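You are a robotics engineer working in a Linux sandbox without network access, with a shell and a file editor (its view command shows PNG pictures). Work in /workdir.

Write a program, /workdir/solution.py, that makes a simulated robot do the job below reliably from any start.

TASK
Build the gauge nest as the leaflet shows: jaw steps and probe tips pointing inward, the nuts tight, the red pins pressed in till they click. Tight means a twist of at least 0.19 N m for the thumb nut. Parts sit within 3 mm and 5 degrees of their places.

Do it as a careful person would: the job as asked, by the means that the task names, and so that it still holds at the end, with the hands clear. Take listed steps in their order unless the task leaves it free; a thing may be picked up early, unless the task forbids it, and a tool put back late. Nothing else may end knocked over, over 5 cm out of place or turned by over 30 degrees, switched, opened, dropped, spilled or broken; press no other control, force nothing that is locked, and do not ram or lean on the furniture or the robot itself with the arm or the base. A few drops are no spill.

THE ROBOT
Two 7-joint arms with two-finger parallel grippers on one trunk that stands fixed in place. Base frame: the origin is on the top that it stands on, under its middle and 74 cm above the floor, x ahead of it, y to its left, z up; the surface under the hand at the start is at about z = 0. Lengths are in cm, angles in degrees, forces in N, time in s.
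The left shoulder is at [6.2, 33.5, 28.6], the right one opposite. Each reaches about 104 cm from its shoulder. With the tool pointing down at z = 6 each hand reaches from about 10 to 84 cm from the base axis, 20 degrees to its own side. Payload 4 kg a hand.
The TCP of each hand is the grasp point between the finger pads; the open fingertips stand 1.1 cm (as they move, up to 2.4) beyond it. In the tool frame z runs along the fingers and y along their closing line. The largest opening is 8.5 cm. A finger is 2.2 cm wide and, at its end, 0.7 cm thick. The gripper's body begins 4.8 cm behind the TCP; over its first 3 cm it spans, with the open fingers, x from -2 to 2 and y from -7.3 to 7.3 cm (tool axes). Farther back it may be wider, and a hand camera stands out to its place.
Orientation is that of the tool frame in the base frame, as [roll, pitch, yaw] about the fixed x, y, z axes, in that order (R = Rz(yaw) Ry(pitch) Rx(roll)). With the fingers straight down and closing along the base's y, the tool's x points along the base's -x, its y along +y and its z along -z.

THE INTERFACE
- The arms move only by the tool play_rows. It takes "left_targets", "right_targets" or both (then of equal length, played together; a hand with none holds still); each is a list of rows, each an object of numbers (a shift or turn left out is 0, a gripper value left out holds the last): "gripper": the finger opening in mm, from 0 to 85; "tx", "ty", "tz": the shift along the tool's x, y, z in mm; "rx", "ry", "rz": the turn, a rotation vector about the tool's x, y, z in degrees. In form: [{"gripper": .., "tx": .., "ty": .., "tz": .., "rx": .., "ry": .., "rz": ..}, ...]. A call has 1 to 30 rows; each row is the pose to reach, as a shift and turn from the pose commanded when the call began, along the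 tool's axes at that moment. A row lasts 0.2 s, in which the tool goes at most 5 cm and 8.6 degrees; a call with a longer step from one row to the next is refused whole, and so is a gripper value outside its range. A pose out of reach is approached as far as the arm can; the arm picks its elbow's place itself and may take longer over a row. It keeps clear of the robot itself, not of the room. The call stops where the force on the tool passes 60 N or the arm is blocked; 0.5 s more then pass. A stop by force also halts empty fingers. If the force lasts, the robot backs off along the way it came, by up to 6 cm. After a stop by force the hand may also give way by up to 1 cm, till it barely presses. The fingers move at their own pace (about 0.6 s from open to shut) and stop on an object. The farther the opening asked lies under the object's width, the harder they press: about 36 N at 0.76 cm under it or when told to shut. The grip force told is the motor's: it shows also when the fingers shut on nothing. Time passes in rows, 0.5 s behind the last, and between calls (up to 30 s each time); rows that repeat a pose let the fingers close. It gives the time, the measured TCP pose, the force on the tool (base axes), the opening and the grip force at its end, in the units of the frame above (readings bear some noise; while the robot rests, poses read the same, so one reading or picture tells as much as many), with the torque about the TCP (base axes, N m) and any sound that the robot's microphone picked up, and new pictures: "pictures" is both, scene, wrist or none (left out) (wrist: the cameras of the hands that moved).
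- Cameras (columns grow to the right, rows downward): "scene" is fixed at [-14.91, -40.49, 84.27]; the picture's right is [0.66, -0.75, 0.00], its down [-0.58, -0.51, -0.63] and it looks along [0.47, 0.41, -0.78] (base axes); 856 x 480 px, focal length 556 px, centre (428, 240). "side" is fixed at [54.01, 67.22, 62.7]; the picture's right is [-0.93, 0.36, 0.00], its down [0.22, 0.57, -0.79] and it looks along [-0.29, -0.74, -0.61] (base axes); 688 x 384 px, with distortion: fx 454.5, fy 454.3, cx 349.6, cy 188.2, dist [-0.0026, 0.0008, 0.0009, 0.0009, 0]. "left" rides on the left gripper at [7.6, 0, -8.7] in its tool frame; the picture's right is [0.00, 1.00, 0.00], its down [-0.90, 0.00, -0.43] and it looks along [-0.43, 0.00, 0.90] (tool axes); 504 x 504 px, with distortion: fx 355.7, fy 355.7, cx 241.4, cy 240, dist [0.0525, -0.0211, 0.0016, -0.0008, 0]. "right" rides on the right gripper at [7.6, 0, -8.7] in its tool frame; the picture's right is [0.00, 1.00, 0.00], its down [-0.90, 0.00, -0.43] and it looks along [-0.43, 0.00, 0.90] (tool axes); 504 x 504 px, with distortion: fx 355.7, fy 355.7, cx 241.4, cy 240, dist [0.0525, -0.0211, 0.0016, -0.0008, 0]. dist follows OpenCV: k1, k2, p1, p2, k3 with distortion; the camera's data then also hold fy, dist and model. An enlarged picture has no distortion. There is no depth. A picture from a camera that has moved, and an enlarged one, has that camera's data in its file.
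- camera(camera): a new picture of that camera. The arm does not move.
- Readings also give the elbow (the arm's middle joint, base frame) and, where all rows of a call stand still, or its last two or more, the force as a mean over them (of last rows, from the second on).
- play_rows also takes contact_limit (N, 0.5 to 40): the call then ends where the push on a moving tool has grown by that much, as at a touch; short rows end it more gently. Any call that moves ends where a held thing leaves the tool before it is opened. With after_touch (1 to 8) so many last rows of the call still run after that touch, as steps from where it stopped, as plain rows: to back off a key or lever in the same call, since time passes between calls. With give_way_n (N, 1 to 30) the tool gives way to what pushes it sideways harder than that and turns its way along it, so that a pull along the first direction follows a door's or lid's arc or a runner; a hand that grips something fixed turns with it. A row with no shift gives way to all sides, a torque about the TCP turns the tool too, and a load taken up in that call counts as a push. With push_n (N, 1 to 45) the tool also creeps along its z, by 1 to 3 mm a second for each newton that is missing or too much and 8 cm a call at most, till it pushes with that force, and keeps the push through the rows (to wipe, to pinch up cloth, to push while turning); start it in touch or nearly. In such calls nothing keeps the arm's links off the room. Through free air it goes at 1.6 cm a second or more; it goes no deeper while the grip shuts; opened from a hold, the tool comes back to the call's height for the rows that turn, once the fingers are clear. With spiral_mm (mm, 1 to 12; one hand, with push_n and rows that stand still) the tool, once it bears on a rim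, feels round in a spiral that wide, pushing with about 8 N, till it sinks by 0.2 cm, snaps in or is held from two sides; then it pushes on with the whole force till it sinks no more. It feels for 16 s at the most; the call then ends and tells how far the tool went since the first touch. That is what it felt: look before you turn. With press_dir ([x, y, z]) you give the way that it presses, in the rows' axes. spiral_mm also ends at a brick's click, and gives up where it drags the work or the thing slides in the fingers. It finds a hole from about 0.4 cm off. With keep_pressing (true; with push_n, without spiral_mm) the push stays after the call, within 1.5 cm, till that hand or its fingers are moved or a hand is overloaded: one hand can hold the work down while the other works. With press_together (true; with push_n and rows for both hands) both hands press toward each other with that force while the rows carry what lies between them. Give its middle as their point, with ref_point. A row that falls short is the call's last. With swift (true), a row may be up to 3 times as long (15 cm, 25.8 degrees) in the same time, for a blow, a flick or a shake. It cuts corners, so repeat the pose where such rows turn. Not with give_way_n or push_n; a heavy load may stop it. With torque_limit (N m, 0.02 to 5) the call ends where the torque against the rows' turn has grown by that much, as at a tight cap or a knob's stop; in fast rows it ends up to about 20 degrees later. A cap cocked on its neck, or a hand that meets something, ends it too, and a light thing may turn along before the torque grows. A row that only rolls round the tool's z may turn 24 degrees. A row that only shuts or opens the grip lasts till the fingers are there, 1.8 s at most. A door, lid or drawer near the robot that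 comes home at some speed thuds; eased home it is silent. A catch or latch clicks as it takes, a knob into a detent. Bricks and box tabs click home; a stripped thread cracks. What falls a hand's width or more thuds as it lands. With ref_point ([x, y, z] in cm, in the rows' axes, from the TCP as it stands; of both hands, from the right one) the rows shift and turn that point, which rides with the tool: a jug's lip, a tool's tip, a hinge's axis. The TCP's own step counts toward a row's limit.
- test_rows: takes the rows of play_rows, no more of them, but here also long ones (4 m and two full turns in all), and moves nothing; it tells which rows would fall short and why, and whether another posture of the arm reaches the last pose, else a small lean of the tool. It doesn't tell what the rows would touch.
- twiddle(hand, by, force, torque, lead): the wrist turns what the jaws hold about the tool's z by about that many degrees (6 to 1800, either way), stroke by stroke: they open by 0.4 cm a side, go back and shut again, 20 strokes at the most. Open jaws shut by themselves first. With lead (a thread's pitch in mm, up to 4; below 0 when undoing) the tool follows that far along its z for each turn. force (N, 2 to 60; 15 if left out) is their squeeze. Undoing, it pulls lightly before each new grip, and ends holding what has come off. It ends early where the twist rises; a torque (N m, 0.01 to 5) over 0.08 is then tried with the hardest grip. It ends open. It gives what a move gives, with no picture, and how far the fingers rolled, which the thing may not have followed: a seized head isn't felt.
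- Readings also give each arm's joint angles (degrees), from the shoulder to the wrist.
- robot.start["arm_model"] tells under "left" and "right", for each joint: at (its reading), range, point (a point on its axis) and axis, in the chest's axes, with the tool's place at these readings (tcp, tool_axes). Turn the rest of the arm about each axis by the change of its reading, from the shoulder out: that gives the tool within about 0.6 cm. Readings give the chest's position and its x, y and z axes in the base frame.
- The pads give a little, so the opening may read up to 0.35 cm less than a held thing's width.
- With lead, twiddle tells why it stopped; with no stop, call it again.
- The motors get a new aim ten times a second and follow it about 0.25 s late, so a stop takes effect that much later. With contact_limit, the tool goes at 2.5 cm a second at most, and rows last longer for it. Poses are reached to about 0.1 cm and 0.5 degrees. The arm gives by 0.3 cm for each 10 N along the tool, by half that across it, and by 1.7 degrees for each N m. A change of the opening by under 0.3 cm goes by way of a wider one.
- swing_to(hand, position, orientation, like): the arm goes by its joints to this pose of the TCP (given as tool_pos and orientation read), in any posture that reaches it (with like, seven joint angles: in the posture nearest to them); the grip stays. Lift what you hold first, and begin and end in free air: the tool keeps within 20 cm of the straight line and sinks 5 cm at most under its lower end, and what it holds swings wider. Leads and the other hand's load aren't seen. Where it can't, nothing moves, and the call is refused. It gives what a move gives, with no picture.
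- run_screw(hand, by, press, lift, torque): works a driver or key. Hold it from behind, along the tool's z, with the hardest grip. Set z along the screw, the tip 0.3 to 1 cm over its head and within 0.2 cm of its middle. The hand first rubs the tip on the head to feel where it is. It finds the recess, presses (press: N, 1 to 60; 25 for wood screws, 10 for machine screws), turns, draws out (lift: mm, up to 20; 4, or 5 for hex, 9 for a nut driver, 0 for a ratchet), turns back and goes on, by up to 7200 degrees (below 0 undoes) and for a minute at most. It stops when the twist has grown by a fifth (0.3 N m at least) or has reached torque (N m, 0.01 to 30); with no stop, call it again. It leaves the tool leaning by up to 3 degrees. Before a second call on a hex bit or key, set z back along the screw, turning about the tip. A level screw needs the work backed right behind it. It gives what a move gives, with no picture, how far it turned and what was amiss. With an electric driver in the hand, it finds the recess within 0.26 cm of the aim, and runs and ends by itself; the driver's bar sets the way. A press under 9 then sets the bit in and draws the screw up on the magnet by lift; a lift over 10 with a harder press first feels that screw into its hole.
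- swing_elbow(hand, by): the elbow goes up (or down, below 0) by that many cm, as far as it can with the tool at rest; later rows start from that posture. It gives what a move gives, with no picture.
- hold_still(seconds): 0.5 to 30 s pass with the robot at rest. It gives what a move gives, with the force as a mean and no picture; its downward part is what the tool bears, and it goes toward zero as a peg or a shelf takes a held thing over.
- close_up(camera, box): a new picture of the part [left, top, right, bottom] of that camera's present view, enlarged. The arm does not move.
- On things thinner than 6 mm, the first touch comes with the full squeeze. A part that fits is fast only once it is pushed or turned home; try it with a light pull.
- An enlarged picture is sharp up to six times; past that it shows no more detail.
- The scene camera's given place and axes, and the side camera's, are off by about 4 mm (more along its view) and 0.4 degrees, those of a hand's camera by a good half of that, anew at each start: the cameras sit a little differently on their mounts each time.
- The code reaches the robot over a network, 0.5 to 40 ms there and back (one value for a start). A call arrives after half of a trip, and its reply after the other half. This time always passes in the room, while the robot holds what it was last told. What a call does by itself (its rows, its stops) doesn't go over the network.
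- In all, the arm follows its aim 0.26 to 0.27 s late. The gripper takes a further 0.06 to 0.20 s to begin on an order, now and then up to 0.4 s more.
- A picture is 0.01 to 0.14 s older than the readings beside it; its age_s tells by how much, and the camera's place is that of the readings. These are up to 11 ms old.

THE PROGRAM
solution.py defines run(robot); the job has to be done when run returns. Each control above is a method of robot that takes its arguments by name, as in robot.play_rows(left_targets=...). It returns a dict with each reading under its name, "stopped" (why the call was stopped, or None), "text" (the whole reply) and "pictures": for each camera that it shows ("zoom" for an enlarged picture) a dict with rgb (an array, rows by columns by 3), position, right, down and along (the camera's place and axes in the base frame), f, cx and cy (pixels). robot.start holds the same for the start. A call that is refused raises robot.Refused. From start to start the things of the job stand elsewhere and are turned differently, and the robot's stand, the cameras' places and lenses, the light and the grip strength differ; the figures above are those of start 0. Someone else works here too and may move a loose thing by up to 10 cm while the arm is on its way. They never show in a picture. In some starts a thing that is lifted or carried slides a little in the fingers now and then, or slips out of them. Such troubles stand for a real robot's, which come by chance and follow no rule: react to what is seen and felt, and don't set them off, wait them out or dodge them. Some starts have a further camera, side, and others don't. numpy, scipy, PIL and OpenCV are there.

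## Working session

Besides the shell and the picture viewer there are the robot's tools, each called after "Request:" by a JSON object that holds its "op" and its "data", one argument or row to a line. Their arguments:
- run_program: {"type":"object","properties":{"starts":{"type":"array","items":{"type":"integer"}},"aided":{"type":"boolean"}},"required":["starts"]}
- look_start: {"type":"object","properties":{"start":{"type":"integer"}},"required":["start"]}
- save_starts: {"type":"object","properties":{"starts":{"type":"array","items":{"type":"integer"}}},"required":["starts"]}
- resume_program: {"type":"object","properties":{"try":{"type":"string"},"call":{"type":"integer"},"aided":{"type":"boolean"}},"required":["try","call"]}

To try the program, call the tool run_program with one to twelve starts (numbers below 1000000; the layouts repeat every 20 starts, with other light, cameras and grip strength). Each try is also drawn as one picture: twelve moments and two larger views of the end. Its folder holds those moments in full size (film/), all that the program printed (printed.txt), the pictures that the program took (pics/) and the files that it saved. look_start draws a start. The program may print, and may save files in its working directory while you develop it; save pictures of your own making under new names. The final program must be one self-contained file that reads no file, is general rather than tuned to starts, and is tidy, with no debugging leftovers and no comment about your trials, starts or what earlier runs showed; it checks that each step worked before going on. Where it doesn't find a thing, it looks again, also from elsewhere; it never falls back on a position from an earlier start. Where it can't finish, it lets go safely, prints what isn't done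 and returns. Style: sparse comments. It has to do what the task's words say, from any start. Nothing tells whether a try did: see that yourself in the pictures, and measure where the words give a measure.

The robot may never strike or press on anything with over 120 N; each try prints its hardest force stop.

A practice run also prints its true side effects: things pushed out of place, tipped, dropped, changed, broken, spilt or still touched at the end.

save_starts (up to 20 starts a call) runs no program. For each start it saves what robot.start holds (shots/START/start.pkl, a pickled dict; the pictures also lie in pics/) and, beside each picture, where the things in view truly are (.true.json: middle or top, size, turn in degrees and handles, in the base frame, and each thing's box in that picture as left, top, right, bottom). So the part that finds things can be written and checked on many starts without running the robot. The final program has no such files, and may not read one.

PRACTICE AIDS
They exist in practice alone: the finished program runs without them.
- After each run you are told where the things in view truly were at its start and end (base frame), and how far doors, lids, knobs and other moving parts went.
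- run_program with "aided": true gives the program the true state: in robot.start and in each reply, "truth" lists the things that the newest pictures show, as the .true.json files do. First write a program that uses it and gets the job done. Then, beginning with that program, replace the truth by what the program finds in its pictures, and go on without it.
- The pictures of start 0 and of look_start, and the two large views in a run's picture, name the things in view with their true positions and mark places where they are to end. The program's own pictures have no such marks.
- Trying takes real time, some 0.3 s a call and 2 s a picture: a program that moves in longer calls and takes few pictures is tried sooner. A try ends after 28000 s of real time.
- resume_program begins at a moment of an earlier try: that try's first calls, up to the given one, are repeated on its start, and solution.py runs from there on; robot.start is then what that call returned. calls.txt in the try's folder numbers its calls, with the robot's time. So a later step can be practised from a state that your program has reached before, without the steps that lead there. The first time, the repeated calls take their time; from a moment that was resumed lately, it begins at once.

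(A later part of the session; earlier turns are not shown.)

```bash
cd /workdir; cat src/e_scene.py src/f_plan.py
```

```text
# ---------------------------------------------------------------- what lies where

COUNT = dict(cone=1, jaw=3, nut=3, probe=3, pin=3, stand=1, rest=1)
# The directions in each thing that can point up when it rests, the usual one first.
RESTS = dict(cone=[Z, -Z, X], jaw=[Z, Y, -Y, -Z, X], nut=[Z, -Z, X], probe=[unit([1, 0, -0.055])],
             pin=[Z, unit([1, 0, -0.29]), unit([1, 0, 0.65]), -Z], stand=[Z], rest=[Z])
ROUND = ('cone', 'nut', 'probe', 'pin')
GOOD = 0.4


def resting(kind, R, xy, floor):
    """The pose with orientation R whose middle is over xy and whose lowest point is on the floor."""
    corners = np.vstack(SHAPES[kind].hulls) @ R.T
    middle = (corners.min(0) + corners.max(0)) / 2
    return pose([xy[0] - middle[0], xy[1] - middle[1], floor - corners[:, 2].min()], R)


def rest_of(kind, T):
    """Index of the nearest resting attitude, and the rotation that brings T into it."""
    up = T[2, :3]
    spin = rot(Z, heading(up)) if kind in ROUND else np.eye(3)
    i = int(np.argmax([up @ spin @ u for u in RESTS[kind]]))
    return i, align(T[:3, :3] @ spin @ RESTS[kind][i], Z)


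def nearest(kind, T, like):
    """The pose that puts a part where T does and is turned most like the other pose."""
    return pose(T[:3, 3], align(like[:3, 2], T[:3, 2]) @ like[:3, :3]) if kind in ROUND else T


def merit(thing, view):
    """The length of edge that a thing explains, with a bonus for its usual attitude."""
    return view.judge(thing, thing.T)[2] * (0.8 if rest_of(thing.kind, thing.T)[0] else 1)


class Scene:
    """The things on the table, kept up to date from the views."""

    def __init__(self):
        self.things, self.plate, self.table, self.last_seen = [], None, None, {}

    def of_kind(self, kind):
        return [t for t in self.things if t.kind == kind]

    def floors(self, P, margin):
        r = norm((P - self.plate.T[:3, 3])[:2]) - PLATE_RADIUS
        return [z for z, ok in ((0, r > -margin), (PLATE_TOP, r < margin)) if ok]

    def lay_out(self, views):
        """Finds the table's outline, the plate and the leaflet in a map of where the mat shows."""
        cell, corner = 0.5, np.array([-15.0, -80.0, 0.5])
        P = np.stack(np.meshgrid(np.arange(210), np.arange(320), [0]), -1)[:, :, 0] * cell + corner
        mat, seen = np.zeros(P.shape[:2], np.float32), np.zeros(P.shape[:2], bool)
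        for view in views:
            view.render([])
            shown = ~view.hidden(P, None, 6)
            mat, seen = np.maximum(mat, view.read(view.like[MAT], view.project(P)) * shown), seen | shown
        regions, n = ndimage.label(ndimage.binary_opening(mat > 0.5, iterations=2))
        large = np.isin(regions, 1 + np.flatnonzero(np.bincount(regions.ravel())[1:] > 800))
        if not large.any():
            return False
        self.table = cv2.convexHull(P[large][:, :2].astype(np.float32))[:, 0]
        solid = ((1 - 2 * mat) * seen * self.on_table(P, 0)).astype(np.float32)
        x, y = np.meshgrid(*[np.arange(-50, 51) * cell] * 2)

        def place(weights, yaws):
            found = []
            for yaw in yaws:
                c, s, _ = polar(1, yaw)
                match = cv2.filter2D(solid, -1, weights(c * x + s * y, c * y - s * x).astype(np.float32),
                                     borderType=cv2.BORDER_CONSTANT)
                found.append((match.max(), yaw, P.reshape(-1, 3)[match.argmax()] * [1, 1, 0]))
            _, yaw, at = max(found, key=lambda f: f[0])
            return pose(at, rot(Z, yaw))

        def marks(T):
            shape = SHAPES['plate']
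            W = apply(T, shape.centres)
            return sum((view.read(view.like.transpose(1, 2, 0), view.project(W))[range(len(W)), shape.tints]
                        * ~view.hidden(W, None)).sum() for view in views)

        T = place(lambda a, b: 4.0 * (np.hypot(a, b) < PLATE_RADIUS) - 3.0 * (np.hypot(a, b) < PLATE_RADIUS + 2), [0])
        self.plate = Thing('plate', max((T @ turn(Z, yaw) for yaw in range(0, 360, 2)), key=marks))
        T = place(lambda a, b: 2.0 * (abs(a) < 21) * (abs(b - 3) < 3) - 1.0 * (abs(a) < 24) * (abs(b - 1.5) < 4.5),
                  range(-130, -49, 2))
        self.things = [self.plate, Thing('leaflet', T)]
        for thing in self.things:
            thing.T = fit(thing, thing.T, views, (1, 1, 0.01, 0.01, 0.01, 3), (1.0, 0.7, 0.5, 0.3))
        return max(view.judge(self.plate, self.plate.T)[1] for view in views) > 0.25

    def on_table(self, P, margin):
        along = np.roll(self.table, -1, 0) - self.table
        inward = unit(np.c_[-along[:, 1], along[:, 0]])
        return (P[..., :2] @ inward.T - np.sum(inward * self.table, 1)).min(-1) > margin

    def refine(self, thing, T, views, spans=(0.6, 0.35, 0.2, 0.1)):
        """The best pose near T, set exactly on the table or the plate where the views agree with that."""
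        loose = (1, 1, 1, 10, 10, 10) if thing.kind == 'probe' else (1, 1, 0.25, 3, 3, 10)
        T = fit(thing, T, views, loose, spans)
        found = [(sum(v.judge(thing, T)[2] for v in views), T)]
        level = rest_of(thing.kind, T)[1]
        middle = apply(T, thing.centre)
        for floor in self.floors(middle, 1.5) if norm(rotvec(level)) < 10 else ():
            flat = resting(thing.kind, level @ T[:3, :3], middle, floor)
            if abs(flat[2, 3] - T[2, 3]) < 0.7:
                flat = fit(thing, flat, views, (1, 1, 0.005, 0.05, 0.05, 10), spans[1:])
                found.append((1.15 * sum(v.judge(thing, flat)[2] for v in views), flat))
        return max(found, key=lambda f: f[0])[1]

    def follow(self, thing, view):
        """Refits a known thing with a new view. False if it is not there, None if out of sight."""
        if view.judge(thing, thing.T)[0] < 0.6:
            return None
        for earlier in (thing.views[-2:], [])[not thing.views:]:
            views = earlier + [view]
            T = self.refine(thing, fit(thing, thing.T, [view], (0.5, 0.5, 0.3, 3, 3, 6), (0.8, 0.4)), views)
            scores = [v.judge(thing, T)[1] for v in views]
            if min(scores) > GOOD:
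                thing.T, thing.views, thing.score = T, views, scores[-1]
                return True
        return False

    def guesses(self, view, kind, seed, gain):
        """Resting poses near the picture point seed, ranked by the unexplained colour that they cover."""
        thing, found = Thing(kind, np.eye(4)), []
        spot = view.at_height(seed, 1.5)
        cell = view.pixels(max(0.2, thing.shape.reach / 25), spot)
        half = int(view.pixels(2 * thing.shape.reach, spot) / cell) + 2
        window = (np.stack(np.meshgrid(*[np.arange(-half, half + 1)] * 2), -1) * cell + seed).astype(np.float32)
        layers = {t: cv2.remap(gain[t], window / 2, None, cv2.INTER_LINEAR) for t in set(thing.shape.tints)}
        if kind == 'probe':
            layers[RED], layers[CAP] = 15 * cv2.dilate(layers[RED], np.ones((4, 4))).clip(0), 3 * layers[CAP]
        for i, up in enumerate(RESTS[kind]):
            still = kind in ROUND and abs(up[2]) > 0.99
            step = 360 if still else 5 if thing.shape.reach > 4 else 15
            for yaw in range(0, 180 if kind in ('stand', 'rest') else 360, step):
                T = resting(kind, rot(Z, yaw) @ align(up, Z), spot, self.floors(spot, 0.01)[-1])
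                grid, _, tint = view.patch(thing, T, cell)
                if max(tint.shape) > 2 * half:
                    continue
                match = sum(cv2.matchTemplate(layer, (tint == t).astype(np.float32), cv2.TM_CCORR)
                            for t, layer in layers.items())
                shift = window[np.unravel_index(match.argmax(), match.shape)] - grid[0, 0]
                middle = apply(T, thing.centre)
                found.append((match.max(), i, yaw, T, view.project(middle) + shift, middle))
        found.sort(key=lambda f: -f[0])
        kept = []
        for match, i, yaw, T, uv, middle in found:
            if match > 0.7 * found[0][0] and not any(j == i and abs(wrap(yaw - y)) < 40 for j, y, _ in kept):
                lifts = [z - self.floors(spot, 0.01)[-1] for z in self.floors(view.at_height(uv, middle[2]), 1.0)]
                kept.append((i, yaw, [shifted(T, view.at_height(uv, middle[2] + z) - middle) for z in lifts]))
        return [T for i in range(len(RESTS[kind])) for _, _, poses in [k for k in kept if k[0] == i][:3]
                for T in poses]

    def identify(self, view, kinds, seed, gain):
        found = []
        for kind in kinds:
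            for T in self.guesses(view, kind, seed, gain):
                thing = Thing(kind, T)
                loose = (1, 1, 0.7, 8, 8, 10) if kind == 'probe' else (1, 1, 0.1, 1, 1, 10)
                thing.T = fit(thing, T, [view], loose, (0.6, 0.4, 0.25, 0.15))
                shown, thing.score, _ = view.judge(thing, thing.T)
                if shown > 0.6 and thing.score > GOOD:
                    found.append(thing)
        return max(found, key=lambda t: merit(t, view), default=None)

    def forget(self, thing):
        self.things.remove(thing)
        self.last_seen[thing.kind] = thing.middle

    def residue(self, view):
        """How much better each tint suits each pixel than what is known to be there, at half size."""
        tint = np.where((view.owner < 0) & ~self.on_table(view.at_height(view.grid(), 0.5), 0.5), ANY, view.tint)
        like = view.like[:, ::2, ::2]
        explained = np.max([like[t] * ndimage.binary_dilation(tint == t) for t in range(ANY)], 0)
        return (like - explained) * ~ndimage.binary_dilation(tint == ANY, iterations=2)

    def examine(self, thing, view):
        """Refits a thing with a close view, trying all its attitudes afresh. False if it is not there."""
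        view.render([t for t in self.things if t is not thing])
        seen = self.follow(thing, view)
        fresh = self.identify(view, [thing.kind], view.project(thing.middle), self.residue(view))
        if fresh and norm(fresh.middle - thing.middle) < 2.5:
            fresh.views = [v for v in thing.views if v is not view]
            if self.follow(fresh, view) and (not seen or merit(fresh, view) > 1.1 * merit(thing, view)):
                thing.T, thing.views, thing.score, seen = fresh.T, fresh.views, fresh.score, True
        if seen is False:
            self.forget(thing)
        return bool(seen)

    def update(self, view):
        """Checks the known loose things against a view, and explains what else shows in it."""
        view.render(self.things)
        gone = [t for t in self.things if t.kind in COUNT and t.seat is None and self.follow(t, view) is False]
        for thing in gone:
            self.forget(thing)
        view.render(self.things)
        tried = []
        for _ in range(25):
            gain, seeds = self.residue(view), []
            blobs, n = ndimage.label(ndimage.binary_opening(gain[ANY] > 0.6, np.ones((2, 2))))
            for k in range(n):
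                uv = np.argwhere(blobs == k + 1)[:, ::-1] * 2.0
                seed = uv[np.linalg.norm(uv - uv.mean(0), axis=1).argmin()]
                area = view.read(view.like.transpose(1, 2, 0), uv).sum(0) * 4 / view.pixels(1, view.at_height(seed, 1)) ** 2
                kinds = [kind for kind, likely in (
                    ('cone', area[BLUE] > 4), ('nut', area[GOLD] > 0.8), ('pin', area[RED] > 0.8),
                    ('probe', area[CAP] > 0.3 and area[GOLD] < 0.8 or area[METAL] > 3), ('jaw', 3 < area[METAL] < 40),
                    ('stand', area[DARK] > 20), ('rest', area[DARK] > 60)) if likely]
                if kinds and sum(norm(seed - s) < 6 for s in tried) < 2:
                    seeds.append((area[ANY], seed, kinds))
            if not seeds:
                break
            _, seed, kinds = max(seeds, key=lambda s: s[0])
            thing = self.identify(view, kinds, seed, gain)
            tried += [seed] if thing and self.add(thing, view) else [seed, seed]

    def add(self, thing, view):
        """Takes in a newly seen thing; one too many of its kind means that an older entry is stale."""
        rivals = [t for t in self.of_kind(thing.kind) if t.seat is None]
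        twins = [t for t in rivals if norm(t.middle - thing.middle) < 1.5]
        if not twins and len(self.of_kind(thing.kind)) >= COUNT[thing.kind]:
            twins = sorted(rivals, key=lambda t: (view in t.views, norm(t.middle - thing.middle)))[:1]
            if not twins or (view in twins[0].views and twins[0].score > thing.score):
                return False
        thing.views = [view]
        self.things = [t for t in self.things if t not in twins] + [thing]
        view.draw(thing)
        return True


# ---------------------------------------------------------------- grasps and places

Grip = collections.namedtuple('Grip', 'point axis width depths cost')
Grasp = collections.namedtuple('Grasp', 'arm tool width opening')
Seat = collections.namedtuple('Seat', 'kind index')

# Where the pads go, the line on which they close (None: across a round part), and how far the tips pass the point.
GRIPS = dict(
    cone=[Grip((0, 0, 4.6), None, 2.6, (0.8, 0.4, 0.1), 0), Grip((0, 0, 1.5), None, 5.4, (0.9, 0.4), 2)],
    jaw=[Grip((x, 0, 1.3), Y, 1.98, (0.45, 0.8, 0.15), cost) for x, cost in ((-0.5, 0), (0.2, 0.6), (-1.3, 0.6))]
    + [Grip((-0.5, 0, 0.8), Y, 1.98, (0.7, 0.3), 1.5), Grip((0, 0, 0.55), X, 4.76, (0.6, 0.25, 0), 2),
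       Grip((-0.5, 0, 0.9), Z, 1.8, (0.6,), 2)],
    nut=[Grip((0, 0, 1.2), None, 2.42, (0.6, 0.3, 0.9, 0.05), 0)],
    probe=[Grip((0, 0, z), None, 1.2, (0.45, 0.3), cost) for z, cost in ((0.9, 0), (0.3, 0.3), (1.6, 0.6), (2.4, 1.5))]
    + [Grip((0, 0, -1.1), None, 1.67, (0.45, 0.3), 1.5), Grip((0, 0, -2.6), None, 1.2, (0.4,), 2)],
    pin=[Grip((0, 0, 2.4), None, 1.49, (0.5, 0.25, 0.05), 0), Grip((0, 0, 1.52), None, 2.2, (0.55, 0.25), 2)])
# How many regrasps part each resting attitude from the usual one.
REGRASPS = dict(cone=[0, 2, 1], jaw=[0, 1, 1, 2, 1], nut=[0, 2, 1], probe=[0], pin=[0, 1.2, 1, 2])
SEATS = [Seat(kind, i) for kind in ('cone', 'jaw', 'nut', 'probe', 'pin') for i in range(COUNT[kind])]


def seat_pose(seat):
    """A part's place on the plate."""
    cradle, stud = turn(Z, 120 * seat.index), turn(Z, 120 * seat.index + 60) @ pose([STUD_RADIUS, 0, PLATE_TOP])
    return dict(cone=pose([0, 0, PLATE_TOP]), jaw=stud @ turn(Z, 180) @ pose([-JAW_HOLE, 0, 0]),
                nut=stud @ pose([0, 0, 1.8]), probe=cradle @ pose([8.535, 0, 3.48]) @ turn(Y, -90),
                pin=cradle @ pose([11.07, 1.25, 2.78]))[seat.kind]


def lean(T):
    return angle_between(T[:3, 2], -Z)


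def spins(kind, hold, T):
    """The poses that put a part where T does, with a round part turned so that the fingers close level."""
    if kind not in ROUND:
        return [T]
    if abs(T[2, 2]) > 0.99:
        return [T @ turn(Z, a) for a in range(0, 360, 15)]
    a = heading(np.cross(Z, T[:3, 2]) @ T[:3, :3]) - heading(hold[1, :3])
    return [T @ turn(Z, a), T @ turn(Z, a + 180)]


def strain(q):
    """Cost of a posture close to a joint limit or to a stretched wrist."""
    return float(ramp(abs(q[5]), 22, 4) * 2 + ramp(abs(q[6]), 120, 160) + ramp(q[3], 130, 141) + ramp(q[3], 45, 22)
                 + ramp(abs(q[5]), 95, 110))


def travel(a, b):
    return float(np.abs(a - b).max()) / 200


class Planner:
    def __init__(self, scene, arms):
        self.scene, self.arms, self.failed = scene, arms, []
        self.mast = Thing('robot', np.eye(4), mast_shape())
        self.fixed = {arm: [self.mast, arm.column(), other.column()] + other.limbs(other.solve(other.home), 8.5)
                      for arm, other in (arms, arms[::-1])}

    @staticmethod
    def gaps(P, slack, things):
        out = []
        for thing in things:
            local = apply(inv(thing.T), P)
            near = np.linalg.norm(local, axis=1) - slack < thing.shape.reach + 1.5
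            if near.any():
                out += thing.shape.gaps(local[near], slack[near], 1.5)
        return out

    def crowding(self, arm, q, opening, skip=None, load=None, margin=0.06):
        """Cost of what comes close to the arm and its load in a posture; infinite on a touch."""
        P, slack = arm.envelope(q, opening)
        if load is not None:
            P, slack = np.vstack([P, load]), np.r_[slack, np.zeros(len(load))]
        gaps = self.gaps(P, slack, self.fixed[arm] + [t for t in self.scene.things if t is not skip])
        gaps.append((P[:, 2] - slack).min() - 0.1)
        if self.scene.table is not None:
            low, high = self.scene.table.min(0) - [12, 3], self.scene.table.max(0) + [-2, 3]
            gaps.append((np.minimum(P[:, :2] - low, high - P[:, :2]).min(1) - slack).min())
        return math.inf if min(gaps) < margin else float(np.exp(-np.array(gaps) / 0.3).sum())

    def clear_way(self, arm, a, b):
        steps = 2 + int(np.abs(a - b).max() / 4)
        for q in np.linspace(a, b, steps + 1)[1:-1]:
            load = apply(arm.forward(q)[2] @ arm.hold, arm.held.shape.points[::3]) if arm.held else None
            if self.crowding(arm, q, arm.opening, arm.held, load, 0.8) == math.inf:
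                return False
        return True

    def vantage(self, arm, point, distance, rolls=range(-150, 151, 30), tilts=(12, 0, 24, -12, 36, -24)):
        """The handiest tool pose from which the camera looks at a point, or None."""
        found = []
        for roll in rolls:
            for k, tilt in enumerate(tilts):
                T = arm.facing(point, roll, tilt)
                T = shifted(T, -T[:3, :3] @ (LENS + distance * SIGHT))
                q = arm.solve(T)
                if q is not None:
                    found.append((0.2 * k + strain(q) + travel(q, arm.joints), q, T))
        return next((T for _, q, T in sorted(found, key=lambda f: f[0])
                     if self.crowding(arm, q, 8.5, margin=1.4) < math.inf), None)

    def spots(self, arm, part):
        """A few free places on the table that both this arm and the right one reach well."""
        P = np.stack(np.meshgrid(np.arange(10, 60, 2.0), np.arange(-45, 50, 2.0), [0.0]), -1).reshape(-1, 3)
        P = P[self.scene.on_table(P, 10)]
        taken = np.vstack([apply(t.T, t.shape.points[::2])[:, :2] for t in self.scene.things if t is not part])
        room = np.minimum(cKDTree(taken).query(P[:, :2])[0] - (3 if part.kind == 'probe' else 1),
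                          np.linalg.norm(P, axis=1) - 14)
        worth = np.minimum(room, 6) - 0.03 * np.linalg.norm(P - part.middle, axis=1)
        worth -= 9 * (np.linalg.norm(P - self.scene.plate.T[:3, 3], axis=1) < PLATE_RADIUS + 4)
        worth -= 9 * (apply(inv(self.scene.of_kind('leaflet')[0].T), P)[:, 1] > -3)
        for a in (arm, self.arms[1]):
            worth -= 0.4 * np.maximum(abs(np.linalg.norm((P - a.shoulder)[:, :2], axis=1) - 47) - 13, 0)
        chosen = []
        for i in np.argsort(-worth):
            if room[i] > 2.5 and all(norm(P[i] - p) > 7 for p, _ in chosen):
                chosen.append((P[i], 0.5 * (worth.max() - worth[i])))
        return chosen[:2]

    def goals(self, arm, part, seats, regrasps):
        """Where a part may go, as (cost, pose, seat): its seats, or else the table in a no worse attitude."""
        nest = self.scene.plate.T if arm.nest is None else arm.nest
        loose = [t for t in self.scene.things if t.kind in COUNT and t.seat is None and t is not part]
        out, P = [], part.shape.points
        for seat in seats:
            T = nest @ seat_pose(seat)
            if min(self.gaps(apply(T, P), np.zeros(len(P)), loose), default=1) > 0.1:
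                out.append((0.0, T, seat))
        for spot, cost in self.spots(arm, part):
            for up, steps in zip(RESTS[part.kind], REGRASPS[part.kind]):
                for yaw in range(0, 360, 360 if part.kind in ROUND and abs(up[2]) > 0.99 else 30):
                    if steps < regrasps or steps == 0:
                        T = resting(part.kind, rot(Z, yaw) @ align(up, Z), spot, 0)
                        out.append((4.0 * bool(seats) + 6 * steps + cost, T, None))
        return out

    def placement(self, arm, part, hold, width, goals, start, bound=math.inf):
        """The cheapest (cost, part pose, seat) among the goals for a part held so."""
        found, best = [], (bound, None, None)
        for cost, goal, seat in goals:
            for T in spins(part.kind, hold, goal) if cost < bound else ():
                tool = T @ inv(hold)
                q = arm.solve(tool) if tool[2, 2] < -0.45 else None
                if q is not None and arm.solve(shifted(tool, 7 * Z)) is not None:
                    tilt = (lean(tool) / (22 if seat else 45)) ** 2
                    found.append((cost + tilt + strain(q) + self.shunned(tool) + (travel(q, start) if start is not None else 0),
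                                  q, T, seat))
        for cost, q, T, seat in sorted(found, key=lambda f: f[0]):
            if cost >= best[0]:
                break
            cost += self.crowding(arm, q, width + 0.5, part, margin=0.02)
            if cost < best[0]:
                best = cost, T, seat
        return best

    def shunned(self, tool):
        return 1.5 * sum(norm(tool[:3, 3] - T[:3, 3]) < 2 and norm(rotvec(tool[:3, :3].T @ T[:3, :3])) < 20
                         for T in self.failed)

    def approaches(self, part):
        """All ways to take a part, as (cost, tool pose, width, class of the hold)."""
        R = part.T[:3, :3]
        for n, grip in enumerate(GRIPS[part.kind]):
            if grip.axis is None:
                level = heading(np.cross(Z, R[:, 2]) @ R)
                lines = [R @ polar(1, level + a) for a in range(0, 360, 15)]
            else:
                lines = [R @ grip.axis, -R @ grip.axis]
            for y in (y for y in lines if abs(y[2]) < 0.55):
                down = unit(y * y[2] - Z)
                for tilt in (0, 12, -12, 24, -24, 35, -35, 45, -45, 56, -56):
                    z = rot(y, tilt) @ down
                    for k, depth in enumerate(grip.depths):
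                        p = apply(part.T, grip.point) - z * (fingertip(grip.width) - depth)
                        tool = pose(p, np.c_[np.cross(y, z), y, z])
                        cost = grip.cost + 0.25 * k + 1.5 * (depth < 0.2) + 3 * abs(y[2]) + (tilt / 35) ** 2
                        own = tool[:3, [0, 2]].T @ R[:, 2:] if grip.axis is None else tool[:3, :3].T @ R
                        yield cost, tool, grip.width, (n, k, *np.rint(8 * own).ravel())

    def grasp(self, part, seats, arms):
        """The best way to take a part, judged together with putting it where it has to go."""
        found, onward, best = [], {}, (30.0, None)
        for cost, tool, width, kind in self.approaches(part):
            for arm in arms:
                q = arm.solve(tool)
                if q is not None:
                    found.append((cost + strain(q) + travel(q, arm.joints) + self.shunned(tool), arm, q, tool, width, kind))
        regrasps = REGRASPS[part.kind][rest_of(part.kind, part.T)[0]]
        goals = {arm: self.goals(arm, part, seats, regrasps) for arm in arms}
        for cost, arm, q, tool, width, kind in sorted(found, key=lambda f: f[0]):
            if cost + min((c for c in onward.values() if c < 3), default=0) * 0.5 >= best[0]:
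                break
            cost += onward.get((arm, kind), 0)
            hand = apply(tool, hand_shape(round(width + 0.16, 2)).points)
            if cost >= best[0] or hand[:, 2].min() < 0.16 or arm.solve(shifted(tool, 7 * Z)) is None:
                continue
            if min(self.gaps(hand, np.zeros(len(hand)), [part]), default=1) < 0.05:
                continue
            near, opening = min((self.crowding(arm, q, width + extra, part) + dear, width + extra)
                                for extra, dear in ((1.5, 0), (0.9, 0.4), (0.5, 1.2)))
            cost += near
            if cost < best[0] and (arm, kind) not in onward:
                onward[arm, kind] = self.placement(arm, part, inv(tool) @ part.T, width, goals[arm], None, best[0])[0]
                cost += onward[arm, kind]
            if cost < best[0]:
                best = cost, Grasp(arm, tool, width, opening)
        return best[1]
```

```bash
cd /workdir; cat src/g_job.py tools/dev.py tools/sub.py; cat /tmp/t4.py; ls runs; cat tools/truth.py tools/mont.py
```

```text
# ---------------------------------------------------------------- the job

# Height above its seat at which a part can first touch the plate's fittings.
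ENTRY = dict(cone=2.0, jaw=3.1, nut=1.3, probe=1.15, pin=1.35)
NUT_START, NUT_TORQUE, THREAD_LEAD = 0.82, 0.28, 1.0
# Tool position, roll and tilt of the first look round, and of a closer search.
SURVEY = dict(left=[((36, 42, 30), 0, 10), ((34, 12, 30), -60, 10), ((22, 4, 28), 0, 5)],
              right=[((40, -16, 32), 0, 15), ((24, -8, 28), 0, -8), ((34, -34, 30), 20, 0)])


class Cell:
    def __init__(self, robot):
        self.link = Link(robot)
        self.arms = self.left, self.right = Arm(self.link, 'left'), Arm(self.link, 'right')
        self.scene = Scene()
        self.planner = Planner(self.scene, self.arms)
        self.setbacks = collections.Counter()

    # ------------------------------------------------------------ moving and looking

    def go(self, arm, T):
        """Takes an arm through free air to a pose, with the other arm out of the way."""
        other = self.arms[arm is self.left]
        if T is not arm.home and other.aim is not other.home:
            self.go(other, other.home)
        q = arm.solve(T)
        if q is None:
            raise Trouble('a pose is out of reach')
        if norm(T[:3, 3] - arm.aim[:3, 3]) < 4 and np.abs(q - arm.joints).max() < 20:
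            return arm.swing(T)
        for rise in (0, 3, 6, 10, 15, 22, 30):
            level = min(arm.aim[2, 3], T[2, 3]) + rise
            up, over = (shifted(E, max(0, level - E[2, 3]) * Z) for E in (arm.aim, T))
            climb = up[2, 3] > arm.aim[2, 3] + 0.1
            a, b = arm.solve(up) if climb else arm.joints, arm.solve(over)
            if a is not None and b is not None and self.planner.clear_way(arm, a, b):
                if climb:
                    arm.line(up)
                if level > T[2, 3] + 0.1:
                    arm.swing(over)
                return arm.swing(T)
        raise Trouble(f'no free way for the {arm.name} arm')

    def look(self, arm, point=None, radius=0.0):
        """The whole view of a hand's camera, or an enlarged part of it around a point."""
        box = [0, 0, 504, 504]
        if point is not None:
            q = apply(inv(arm.tool), point) - LENS
            depth = max(q @ SIGHT, 5)
            half = np.clip(355.7 * radius / depth, 50, 252)
            u, v = np.clip([241.4, 240] + 355.7 * np.array([q[1], q @ np.cross(SIGHT, Y)]) / depth, half, 504 - half)
            box = [float(b) for b in (u - half, v - half, u + half, v + half)]
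        picture = self.link.call('close_up', camera=arm.name, box=box)['pictures']['zoom']
        view = View(picture, arm, [self.planner.mast] + self.left.body() + self.right.body())
        view.render(self.scene.things)
        return view

    def look_at(self, arm, part):
        return self.look(arm, part.middle, part.size + 1.3)

    def survey(self):
        views = []
        for arm in self.arms[::-1]:
            arm.line(shifted(arm.aim, [min(0, 42 - arm.aim[0, 3]), 0, max(0, 31 - arm.aim[2, 3])]))
        for arm in self.arms:
            for p, roll, tilt in SURVEY[arm.name]:
                self.go(arm, arm.facing(np.array(p, float), roll, tilt))
                views.append(self.look(arm))
        if not self.scene.lay_out(views):
            raise Trouble('the base plate is not in sight')
        for arm in self.arms[::-1]:
            views += self.calibrate(arm, [v for v in views if v.arm is arm])
        for view in views:
            self.scene.update(view)

    def calibrate(self, arm, earlier):
        """Fits the plate's pose and the camera's true mount to views of the plate from all sides."""
        plate, views = self.scene.plate, []
        for roll, distance in ((-125, 21), (-45, 27), (35, 21), (125, 25)):
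            T = self.planner.vantage(arm, plate.T[:3, 3], distance, (roll, roll - 20, roll + 20))
            if T is not None:
                self.go(arm, T)
                views.append(self.look(arm))
        T = plate.T
        for spans in ((0.8, 0.6, 0.4, 0.3), (0.2, 0.15, 0.1, 0.1)):
            for view in earlier + views:
                view.render(self.scene.things)
            T = plate.T = fit(plate, T, earlier + views, (1, 1, 0.005, 0.02, 0.02, 3), spans, arm=arm)
        if len(views) < 2 or np.median([v.judge(plate, T)[1] for v in views]) < GOOD:
            raise Trouble(f'the {arm.name} camera does not make out the plate')
        arm.nest = T
        return views

    def scan(self, point, distance=30):
        """Looks over the table around a point, with whichever arm sees it."""
        for arm in sorted(self.arms, key=lambda a: (a.aim is a.home) * 15 + abs(norm((point - a.shoulder)[:2]) - 40)):
            T = self.planner.vantage(arm, point, distance)
            if T is not None:
                self.go(arm, T)
                if arm.opening < 8:
                    arm.fingers(8.5)
                return self.scene.update(self.look(arm))

    def search(self, kind):
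        """Goes over the table, nearest to the last sighting first, until a loose part of the kind shows."""
        start = self.scene.last_seen.get(kind, self.scene.plate.T[:3, 3]) * [1, 1, 0]
        grid = [np.array([x, y, 0.0]) for x in (8, 24, 40, 56) for y in range(-54, 60, 18)]
        grid = sorted((p for p in grid if self.scene.on_table(p, 2)), key=lambda p: norm(p - start))
        for point in [start] + grid:
            self.scan(point, 26)
            if self.loose(kind):
                return
        raise Trouble(f'no loose {kind} is to be seen')

    def loose(self, kind=None):
        return [t for t in self.scene.things if t.seat is None and (t.kind == kind if kind else t.kind in GRIPS)]

    # ------------------------------------------------------------ taking a part

    def approach(self, part, seats):
        """Brings a hand over the part and measures it there. None if the part has gone."""
        grasp = self.planner.grasp(part, seats, self.arms)
        for _ in range(4):
            if grasp is None:
                raise Trouble(f'no way to take the {part.kind}')
            arm, tool = grasp.arm, grasp.tool
            hovers = [shifted(tool, up * Z - back * tool[:3, 2]) for up, back in ((6, 6), (8, 2), (7, 0))]
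            hover = next((T for T in hovers if arm.solve(T) is not None
                          and self.planner.crowding(arm, arm.solve(T), 8.5) < math.inf), hovers[-1])
            self.go(arm, hover)
            if arm.opening < 5:
                arm.fingers(6)
            self.scene.update(self.look(arm))
            if part not in self.scene.things or not self.scene.examine(part, self.look_at(arm, part)):
                return None
            grasp = self.planner.grasp(part, seats, [arm]) or self.planner.grasp(part, seats, self.arms)
            if grasp and grasp.arm is arm and norm(rotvec(grasp.tool[:3, :3].T @ tool[:3, :3])) < 35 \
                    and norm(grasp.tool[:3, 3] - tool[:3, 3]) < 2.5:
                return grasp
        return None

    def pick(self, part, seats):
        """Takes a part and returns the arm that holds it, or None if the part has gone."""
        grasp = self.approach(part, seats)
        if grasp is None:
            return None
        arm, tool, before = grasp.arm, grasp.tool, part.T
        arm.fingers(grasp.opening)
        there = arm.line(shifted(tool, 2.3 * Z))
        if there and (not self.scene.follow(part, self.look_at(arm, part)) or norm(part.T[:3, 3] - before[:3, 3]) > 0.8):
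            arm.rise(6)
            return None
        tool = nearest(part.kind, part.T, before) @ inv(before) @ tool
        if not (there and arm.line(tool, 0.5, contact_limit=6)) and norm(arm.tool[:3, 3] - tool[:3, 3]) > 0.3:
            self.planner.failed.append(tool)
            arm.rise(7)
            raise Trouble(f'the fingers did not get down to the {part.kind}')
        hold = inv(tool) @ part.T
        hold[[0, 2], 3] = (inv(arm.tool) @ part.T)[[0, 2], 3]
        arm.fingers(0)
        if not -0.4 < arm.opening - grasp.width < 0.25:
            self.planner.failed.append(tool)
            arm.fingers(grasp.opening)
            arm.rise(7)
            raise Trouble(f'the fingers did not close on the {part.kind}')
        self.scene.things.remove(part)
        arm.held, arm.hold, arm.width = part, hold, grasp.width
        arm.rise(1.5, 0.5)
        arm.rise(5.5)
        return arm

    def measure_hold(self, arm):
        """Sees how the part sits between the pads. False if it cannot be made out."""
        part, tool = arm.held, arm.tool
        part.T = expected = tool @ arm.hold
        view = self.look_at(arm, part)
        axes, spans = tool[:3, :3], (0.3, 0.2, 0.12, 0.08, 0.05)
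        T = fit(part, expected, [view], (0.2, 0.02, 0.05, 0.4, 2, 0.4), spans, axes)
        _, score, length = view.judge(part, T)
        if score < 0.55 or norm(T[:3, 3] - expected[:3, 3]) > 0.2:
            pads = tool @ pose([0, 0, fingertip(arm.width) - 0.5])
            starts = [pads @ pose([x, 0, z]) @ turn(Y, a) @ inv(pads) @ expected
                      for x in (-0.6, 0, 0.6) for z in (-0.4, 0, 0.4) for a in (-14, 0, 14)]
            for start in starts:
                slid = fit(part, start, [view], (0.5, 0.02, 0.4, 0.4, 10, 0.4), (0.5,) + spans, axes, expected)
                verdict = view.judge(part, slid)
                if verdict[2] > max(length, 0) * 1.03:
                    T, (_, score, length) = slid, verdict
        if score > GOOD:
            arm.hold = inv(tool) @ T
        return score > GOOD

    # ------------------------------------------------------------ putting a part down

    def deliver(self, arm, seats):
        """Puts the held part into a seat, or down on the table if that cannot be done from this grip."""
        part = arm.held
        regrasps = REGRASPS[part.kind][rest_of(part.kind, part.T)[0]]
        for attempt in range(7):
            goals = self.planner.goals(arm, part, seats if attempt < 5 else [], regrasps + (attempt > 1))
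            _, goal, seat = self.planner.placement(arm, part, arm.hold, arm.width, goals, arm.joints)
            if goal is None:
                break
            entry = ENTRY[part.kind] if seat else 0.5
            self.go(arm, shifted(goal @ inv(arm.hold), (entry + 1.2) * Z))
            planned = arm.hold
            if not self.measure_hold(arm) and seat:
                continue
            goal = nearest(part.kind, goal, arm.tool @ arm.hold)
            tool = goal @ inv(arm.hold)
            q = arm.solve(tool)
            if q is None or norm(rotvec(planned[:3, :3].T @ arm.hold[:3, :3])) > 12 \
                    or self.planner.crowding(arm, q, arm.width + 0.3, part, margin=-0.1) == math.inf:
                continue
            if self.insert(arm, tool, seat, attempt > 0) if seat else self.set_down(arm, tool):
                return self.release(arm, goal, seat)
        raise Trouble(f'no place for the {part.kind}')

    def set_down(self, arm, tool):
        arm.line(shifted(tool, 0.5 * Z))
        arm.line(shifted(tool, -0.12 * Z), 0.06, contact_limit=1.5)
        return True

    def insert(self, arm, tool, seat, feel):
        """Lowers the held part into its seat. True if it went all the way."""
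        entry, stop = ENTRY[seat.kind], NUT_START if seat.kind == 'nut' else 0.0
        above = shifted(tool, (entry + 0.25) * Z)
        arm.line(above)
        for _ in range(2):
            miss = (above[:3, 3] - arm.tool[:3, 3]) * [1, 1, 0]
            if norm(miss) > 0.06:
                arm.line(shifted(arm.aim, 0.7 * miss))
        if arm.line(shifted(arm.aim, -0.6 * Z), 0.1, contact_limit=4):
            arm.line(shifted(tool, (stop - 0.2) * Z), 0.16, contact_limit=6)
        height = arm.tool[2, 3] - tool[2, 3]
        if height > entry - 0.3 and feel:
            arm.push(8, 2, spiral_mm=3)
            if arm.tool[2, 3] - tool[2, 3] < entry - 0.3:
                arm.line(shifted(arm.aim, (tool[2, 3] + stop - 0.2 - arm.aim[2, 3]) * Z), 0.16, contact_limit=6)
            height = arm.tool[2, 3] - tool[2, 3]
        if seat.kind == 'pin' and height < entry - 0.4:
            arm.push(20)
            return True
        if height < stop + 0.25:
            return True
        arm.line(shifted(arm.aim, (entry + 1.0 - height) * Z), 0.6)
        return False

    def release(self, arm, goal, seat):
        part, arm.held = arm.held, None
        part.T, part.views, part.seat = goal, [], seat
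        self.scene.things.append(part)
        arm.fingers(arm.width + 0.6)
        if seat and part.kind == 'nut':
            arm = self.tighten(arm, part)
        arm.rise(2, 0.7)
        arm.rise(6)
        if seat:
            self.confirm(arm, part)

    # ------------------------------------------------------------ making parts fast

    def over(self, arm, point, opening, part, sweep=0):
        """An arm and an upright tool pose at a point, clear for a roll of sweep degrees either way."""
        found = []
        for a in self.arms:
            for roll in range(-150, 151, 15):
                T = a.facing(apply(a.nest @ inv(arm.nest), point), roll, 0)
                qs = [a.solve(T @ turn(Z, r)) for r in range(-sweep, sweep + 1, 20)]
                if all(q is not None for q in qs):
                    cost = sum(strain(q) + self.planner.crowding(a, q, opening, part) for q in qs) / len(qs)
                    found.append((cost + travel(a.solve(T), a.joints), a, T))
        cost, a, T = min(found, key=lambda f: f[0], default=(math.inf, None, None))
        if cost == math.inf:
            raise Trouble(f'no room over the {part.kind}')
        return a, T

    def tighten(self, arm, nut):
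        """Runs a nut down its stud until the twist rises. Returns the arm that did it."""
        tip = apply(arm.nest @ seat_pose(nut.seat), [0, 0, 1.4])
        worker, T = self.over(arm, tip + fingertip(2.42) * Z, 3.4, nut, 80)
        arm.fingers(3.6)
        if worker is not arm or norm(rotvec(T[:3, :3].T @ arm.aim[:3, :3])) > 10:
            arm.rise(5)
            self.go(worker, shifted(T, 4 * Z))
            worker.fingers(3.6)
        worker.line(T, 0.5, contact_limit=8)
        for _ in range(6):
            reply = self.link.call('twiddle', hand=worker.name, by=1800, force=15, torque=NUT_TORQUE, lead=THREAD_LEAD)
            worker.aim = worker.tool
            if 'rose to the torque' in reply['text']:
                break
        return worker

    def confirm(self, arm, part):
        """Checks by eye that a part sits in its seat; one that does not counts as loose again."""
        goal = arm.nest @ seat_pose(part.seat)
        view = self.look_at(arm, part)
        T = fit(part, part.T, [view], (0.3, 0.3, 0.1, 3, 3, 3), (0.4, 0.25, 0.15, 0.1))
        goal = nearest(part.kind, goal, T)
        if view.judge(part, T)[1] > GOOD and norm(T[:3, 3] - goal[:3, 3]) < 0.28 \
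                and norm(rotvec(T[:3, :3] @ goal[:3, :3].T)) < 4.5:
            return True
        part.seat, part.T = None, T
        raise Trouble(f'the {part.kind} is not in its seat')

    # ------------------------------------------------------------ the order of work

    def open_seats(self):
        taken = [t.seat for t in self.scene.things]
        return [seat for seat in SEATS if seat not in taken]

    def in_the_way(self, part):
        seats = [Thing(s.kind, self.scene.plate.T @ seat_pose(s)) for s in self.open_seats()]
        P = apply(part.T, part.shape.points)
        return min(self.planner.gaps(P, np.full(len(P), 1.0), seats), default=2) < 1.0

    def step(self):
        """Moves one part: out of the way of the work, or into its seat."""
        kind = self.open_seats()[0].kind
        seats = [seat for seat in self.open_seats() if seat.kind == kind]
        if not self.loose(kind):
            self.search(kind)
        blocking = [t for t in self.loose() if self.in_the_way(t)]
        busy = min(self.arms, key=lambda a: a.aim is a.home)
        part = min(blocking + self.loose(kind), key=lambda t: 60 * self.setbacks[t] - 100 * (t in blocking)
                   - 50 * (t.kind != kind) + norm(t.middle - busy.shoulder) / 3)
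        seats = seats if part.kind == kind else []
        self.setbacks[part] += 1
        arm = self.pick(part, seats)
        if arm:
            self.deliver(arm, seats)
            self.setbacks[part] -= 1

    def recover(self):
        """After a mishap: frees the hands and sees what lies under them."""
        for arm in self.arms:
            if arm.held:
                part, arm.held = arm.held, None
                self.scene.last_seen[part.kind] = arm.tool[:3, 3]
                if arm.opening > 0.5:
                    arm.line(shifted(arm.aim, -arm.aim[2, 3] * Z), 0.6, contact_limit=4)
                arm.fingers(arm.width + 1)
            if arm.aim[2, 3] < 14:
                arm.rise(14 - arm.aim[2, 3])
            if arm.aim is not arm.home:
                self.scan(arm.tool[:3, 3] * [1, 1, 0])

    def build(self):
        self.survey()
        mishap = None
        for _ in range(60):
            try:
                if mishap:
                    print(f'Trying again: {mishap}')
                    self.recover()
                mishap = None
                if not self.open_seats():
                    return
                self.step()
            except Trouble as trouble:
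                mishap = trouble

    def withdraw(self):
        for arm in sorted(self.arms, key=lambda a: a.aim is a.home):
            if arm.aim is not arm.home:
                self.go(arm, arm.home)


def run(robot):
    cell = Cell(robot)
    try:
        cell.build()
        cell.withdraw()
    except Trouble as trouble:
        print(f'Stopped: {trouble}')
    missing = cell.open_seats()
    print('Not done: ' + ', '.join(f'{s.kind} {s.index + 1}' for s in missing) if missing else 'The gauge nest is built.')
import sys,glob,pickle,time,types
sys.path[:0]=['/workdir/tools']
from lm import sheet,load
from truth import truth
def build(upto='z'):
    return ''.join(open(f).read() for f in sorted(glob.glob('/workdir/src/[a-w]_*.py')) if f.split('/')[-1][0]<=upto)
def module(upto='z'):
    open('/tmp/sol_dev.py','w').write(build(upto))
    sys.path.insert(0,'/tmp'); import sol_dev; return sol_dev
def overlay(S,view,things,gamma=.7,k=1):
    import numpy as np, cv2
    im=(255*(view.rgb/255.)**gamma).astype(np.uint8).copy()
    if k!=1: im=cv2.resize(im,None,fx=k,fy=k,interpolation=cv2.INTER_CUBIC)
    for t in things:
        W,n,_=view.edges(t,t.T)
        for u in (view.project(W)+.5)*k-.5: im[int(round(u[1])),int(round(u[0]))]=(255,0,255)
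    return im
def compare(S,things,s):
    import numpy as np
    out=[];left=[t for t in things if t.kind not in('plate',)]
    for t in truth(s):
        k=t['name'].split()[-1]; c=np.array(t['centre'])
        mid=lambda o:(S.apply(o.T,[0,9.65,13.3]) if k=='leaflet' else S.apply(o.T,S.apply(S.inv(o.T),o.middle)))
        m=sorted([o for o in left if o.kind==k],key=lambda o:S.norm(mid(o)-c))
        if not m or S.norm(mid(m[0])-c)>2.5: out.append(f'MISS {k}{c.tolist()}'); continue
        o=m[0]; left.remove(o); e=mid(o)-c; note=''
        if k=='jaw' and (abs(S.wrap(S.heading(o.T[:3,0])-t['yaw']-180))>4 or o.T[2,2]<.99): note=f' yaw{S.wrap(S.heading(o.T[:3,0])-t["yaw"]-180):.0f} up{o.T[2,2]:.2f}'
        if k=='probe' and abs(S.wrap(S.heading(o.T[:3,2])-t['yaw']-180))>5: note=f' yaw{S.wrap(S.heading(o.T[:3,2])-t["yaw"]-180):.0f}'
        if k in('pin','nut','cone') and abs(S.angle_between(o.T[:3,2],S.Z)-t['tilt'])>5: note=f' tilt{S.angle_between(o.T[:3,2],S.Z):.0f}/{t["tilt"]}'
        if S.norm(e)>(1.5 if k=='leaflet' else .45) or note: out.append(f'{k}{c.tolist()} e{np.round(e,1).tolist()}{note} s{o.score:.2f} n{len(o.views)}')
    out+=[f'EXTRA {o.kind}{np.round(o.middle,1).tolist()} s{o.score:.2f}' for o in left]
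    return out
def sub(f,a,b,n=1):
    f=f if '/' in f else __import__('glob').glob(f'/workdir/src/{f}_*.py')[0]
    s=open(f).read(); assert a in s,(f,a); open(f,'w').write(s.replace(a,b) if n==0 else s.replace(a,b,n))
def between(f,a,b,new):
    f=f if '/' in f else __import__('glob').glob(f'/workdir/src/{f}_*.py')[0]
    s=open(f).read(); i=s.index(a); j=s.index(b,i) if b else len(s); open(f,'w').write(s[:i]+new+s[j:])
import sys; sys.path[:0]=['/workdir/tools']
from dev import *
S=module('e'); globals().update({k:v for k,v in vars(S).items() if not k.startswith('__')})
def go(s):
    L=pickle.load(open(f'/workdir/runs/009_start{s}/log.pkl','rb'))
    link=types.SimpleNamespace(reply=L[0]['state']); arms={h:Arm(link,h) for h in('left','right')}; V=[]
    t0=time.time()
    for p in L:
        link.reply=p['state']; V.append(View(p,arms[p['cam']],[Thing('robot',np.eye(4),mast_shape())]+[x for a in arms.values() for x in a.limbs()+[a.column()]]))
    sc=Scene(); ok=sc.lay_out(V); t1=time.time()
    for h in('left','right'):
        T=fit(sc.plate,sc.plate.T,[v for v in V if v.arm is arms[h]],(1,1,.005,.01,.01,3) if h=='left' else [.005]*6,(.6,.4,.25,.15,.1),arm=arms[h]); sc.plate.T=T
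    for v in V: sc.update(v)
    print(s,ok,np.round(sc.plate.T[:2,3],2),round(heading(sc.plate.T[:3,0]),1),'t %.1f %.1f'%(t1-t0,time.time()-t1),'min %.2f'%min(t.score for t in sc.things if t.kind in COUNT),compare(S,sc.things,s),flush=True)
    return sc,V
if __name__=='__main__':
  for s in sys.argv[1:]: sc,V=go(int(s))
  sheet([overlay(S,v,[t for t in sc.things if v in t.views or t.kind not in COUNT]) for v in V],'/workdir/v/a.png',4)
002_start0
003_start19
004_start7
005_start7
006_start7
007_start7
008_start7
009_start0
009_start1
009_start10
009_start11
009_start2
009_start3
009_start4
009_start5
009_start6
009_start7
009_start8
009_start9
010_start7
import json,glob
def truth(s):
    out=[]
    for f in sorted(glob.glob(f'/workdir/shots/{s%20}/pics/*.true.json')):
        for t in json.load(open(f))['things']:
            if not any(o['name']==t['name'] and o['centre']==t['centre'] for o in out): out.append(t)
    return out
import sys
from PIL import Image
def mont(files, out, cols=2, w=None, rot=0):
    ims=[Image.open(f).convert('RGB').rotate(rot) for f in files]
    if w: ims=[i.resize((w,int(i.height*w/i.width)),Image.LANCZOS) for i in ims]
    W=max(i.width for i in ims);H=max(i.height for i in ims)
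    rows=(len(ims)+cols-1)//cols
    M=Image.new('RGB',(W*cols,H*rows))
    for k,i in enumerate(ims): M.paste(i,((k%cols)*W,(k//cols)*H))
    M.save(out)
if __name__=='__main__':
    out,cols,w,rot=sys.argv[1:5]
    mont(sys.argv[5:],out,int(cols),int(w) or None,int(rot))
```

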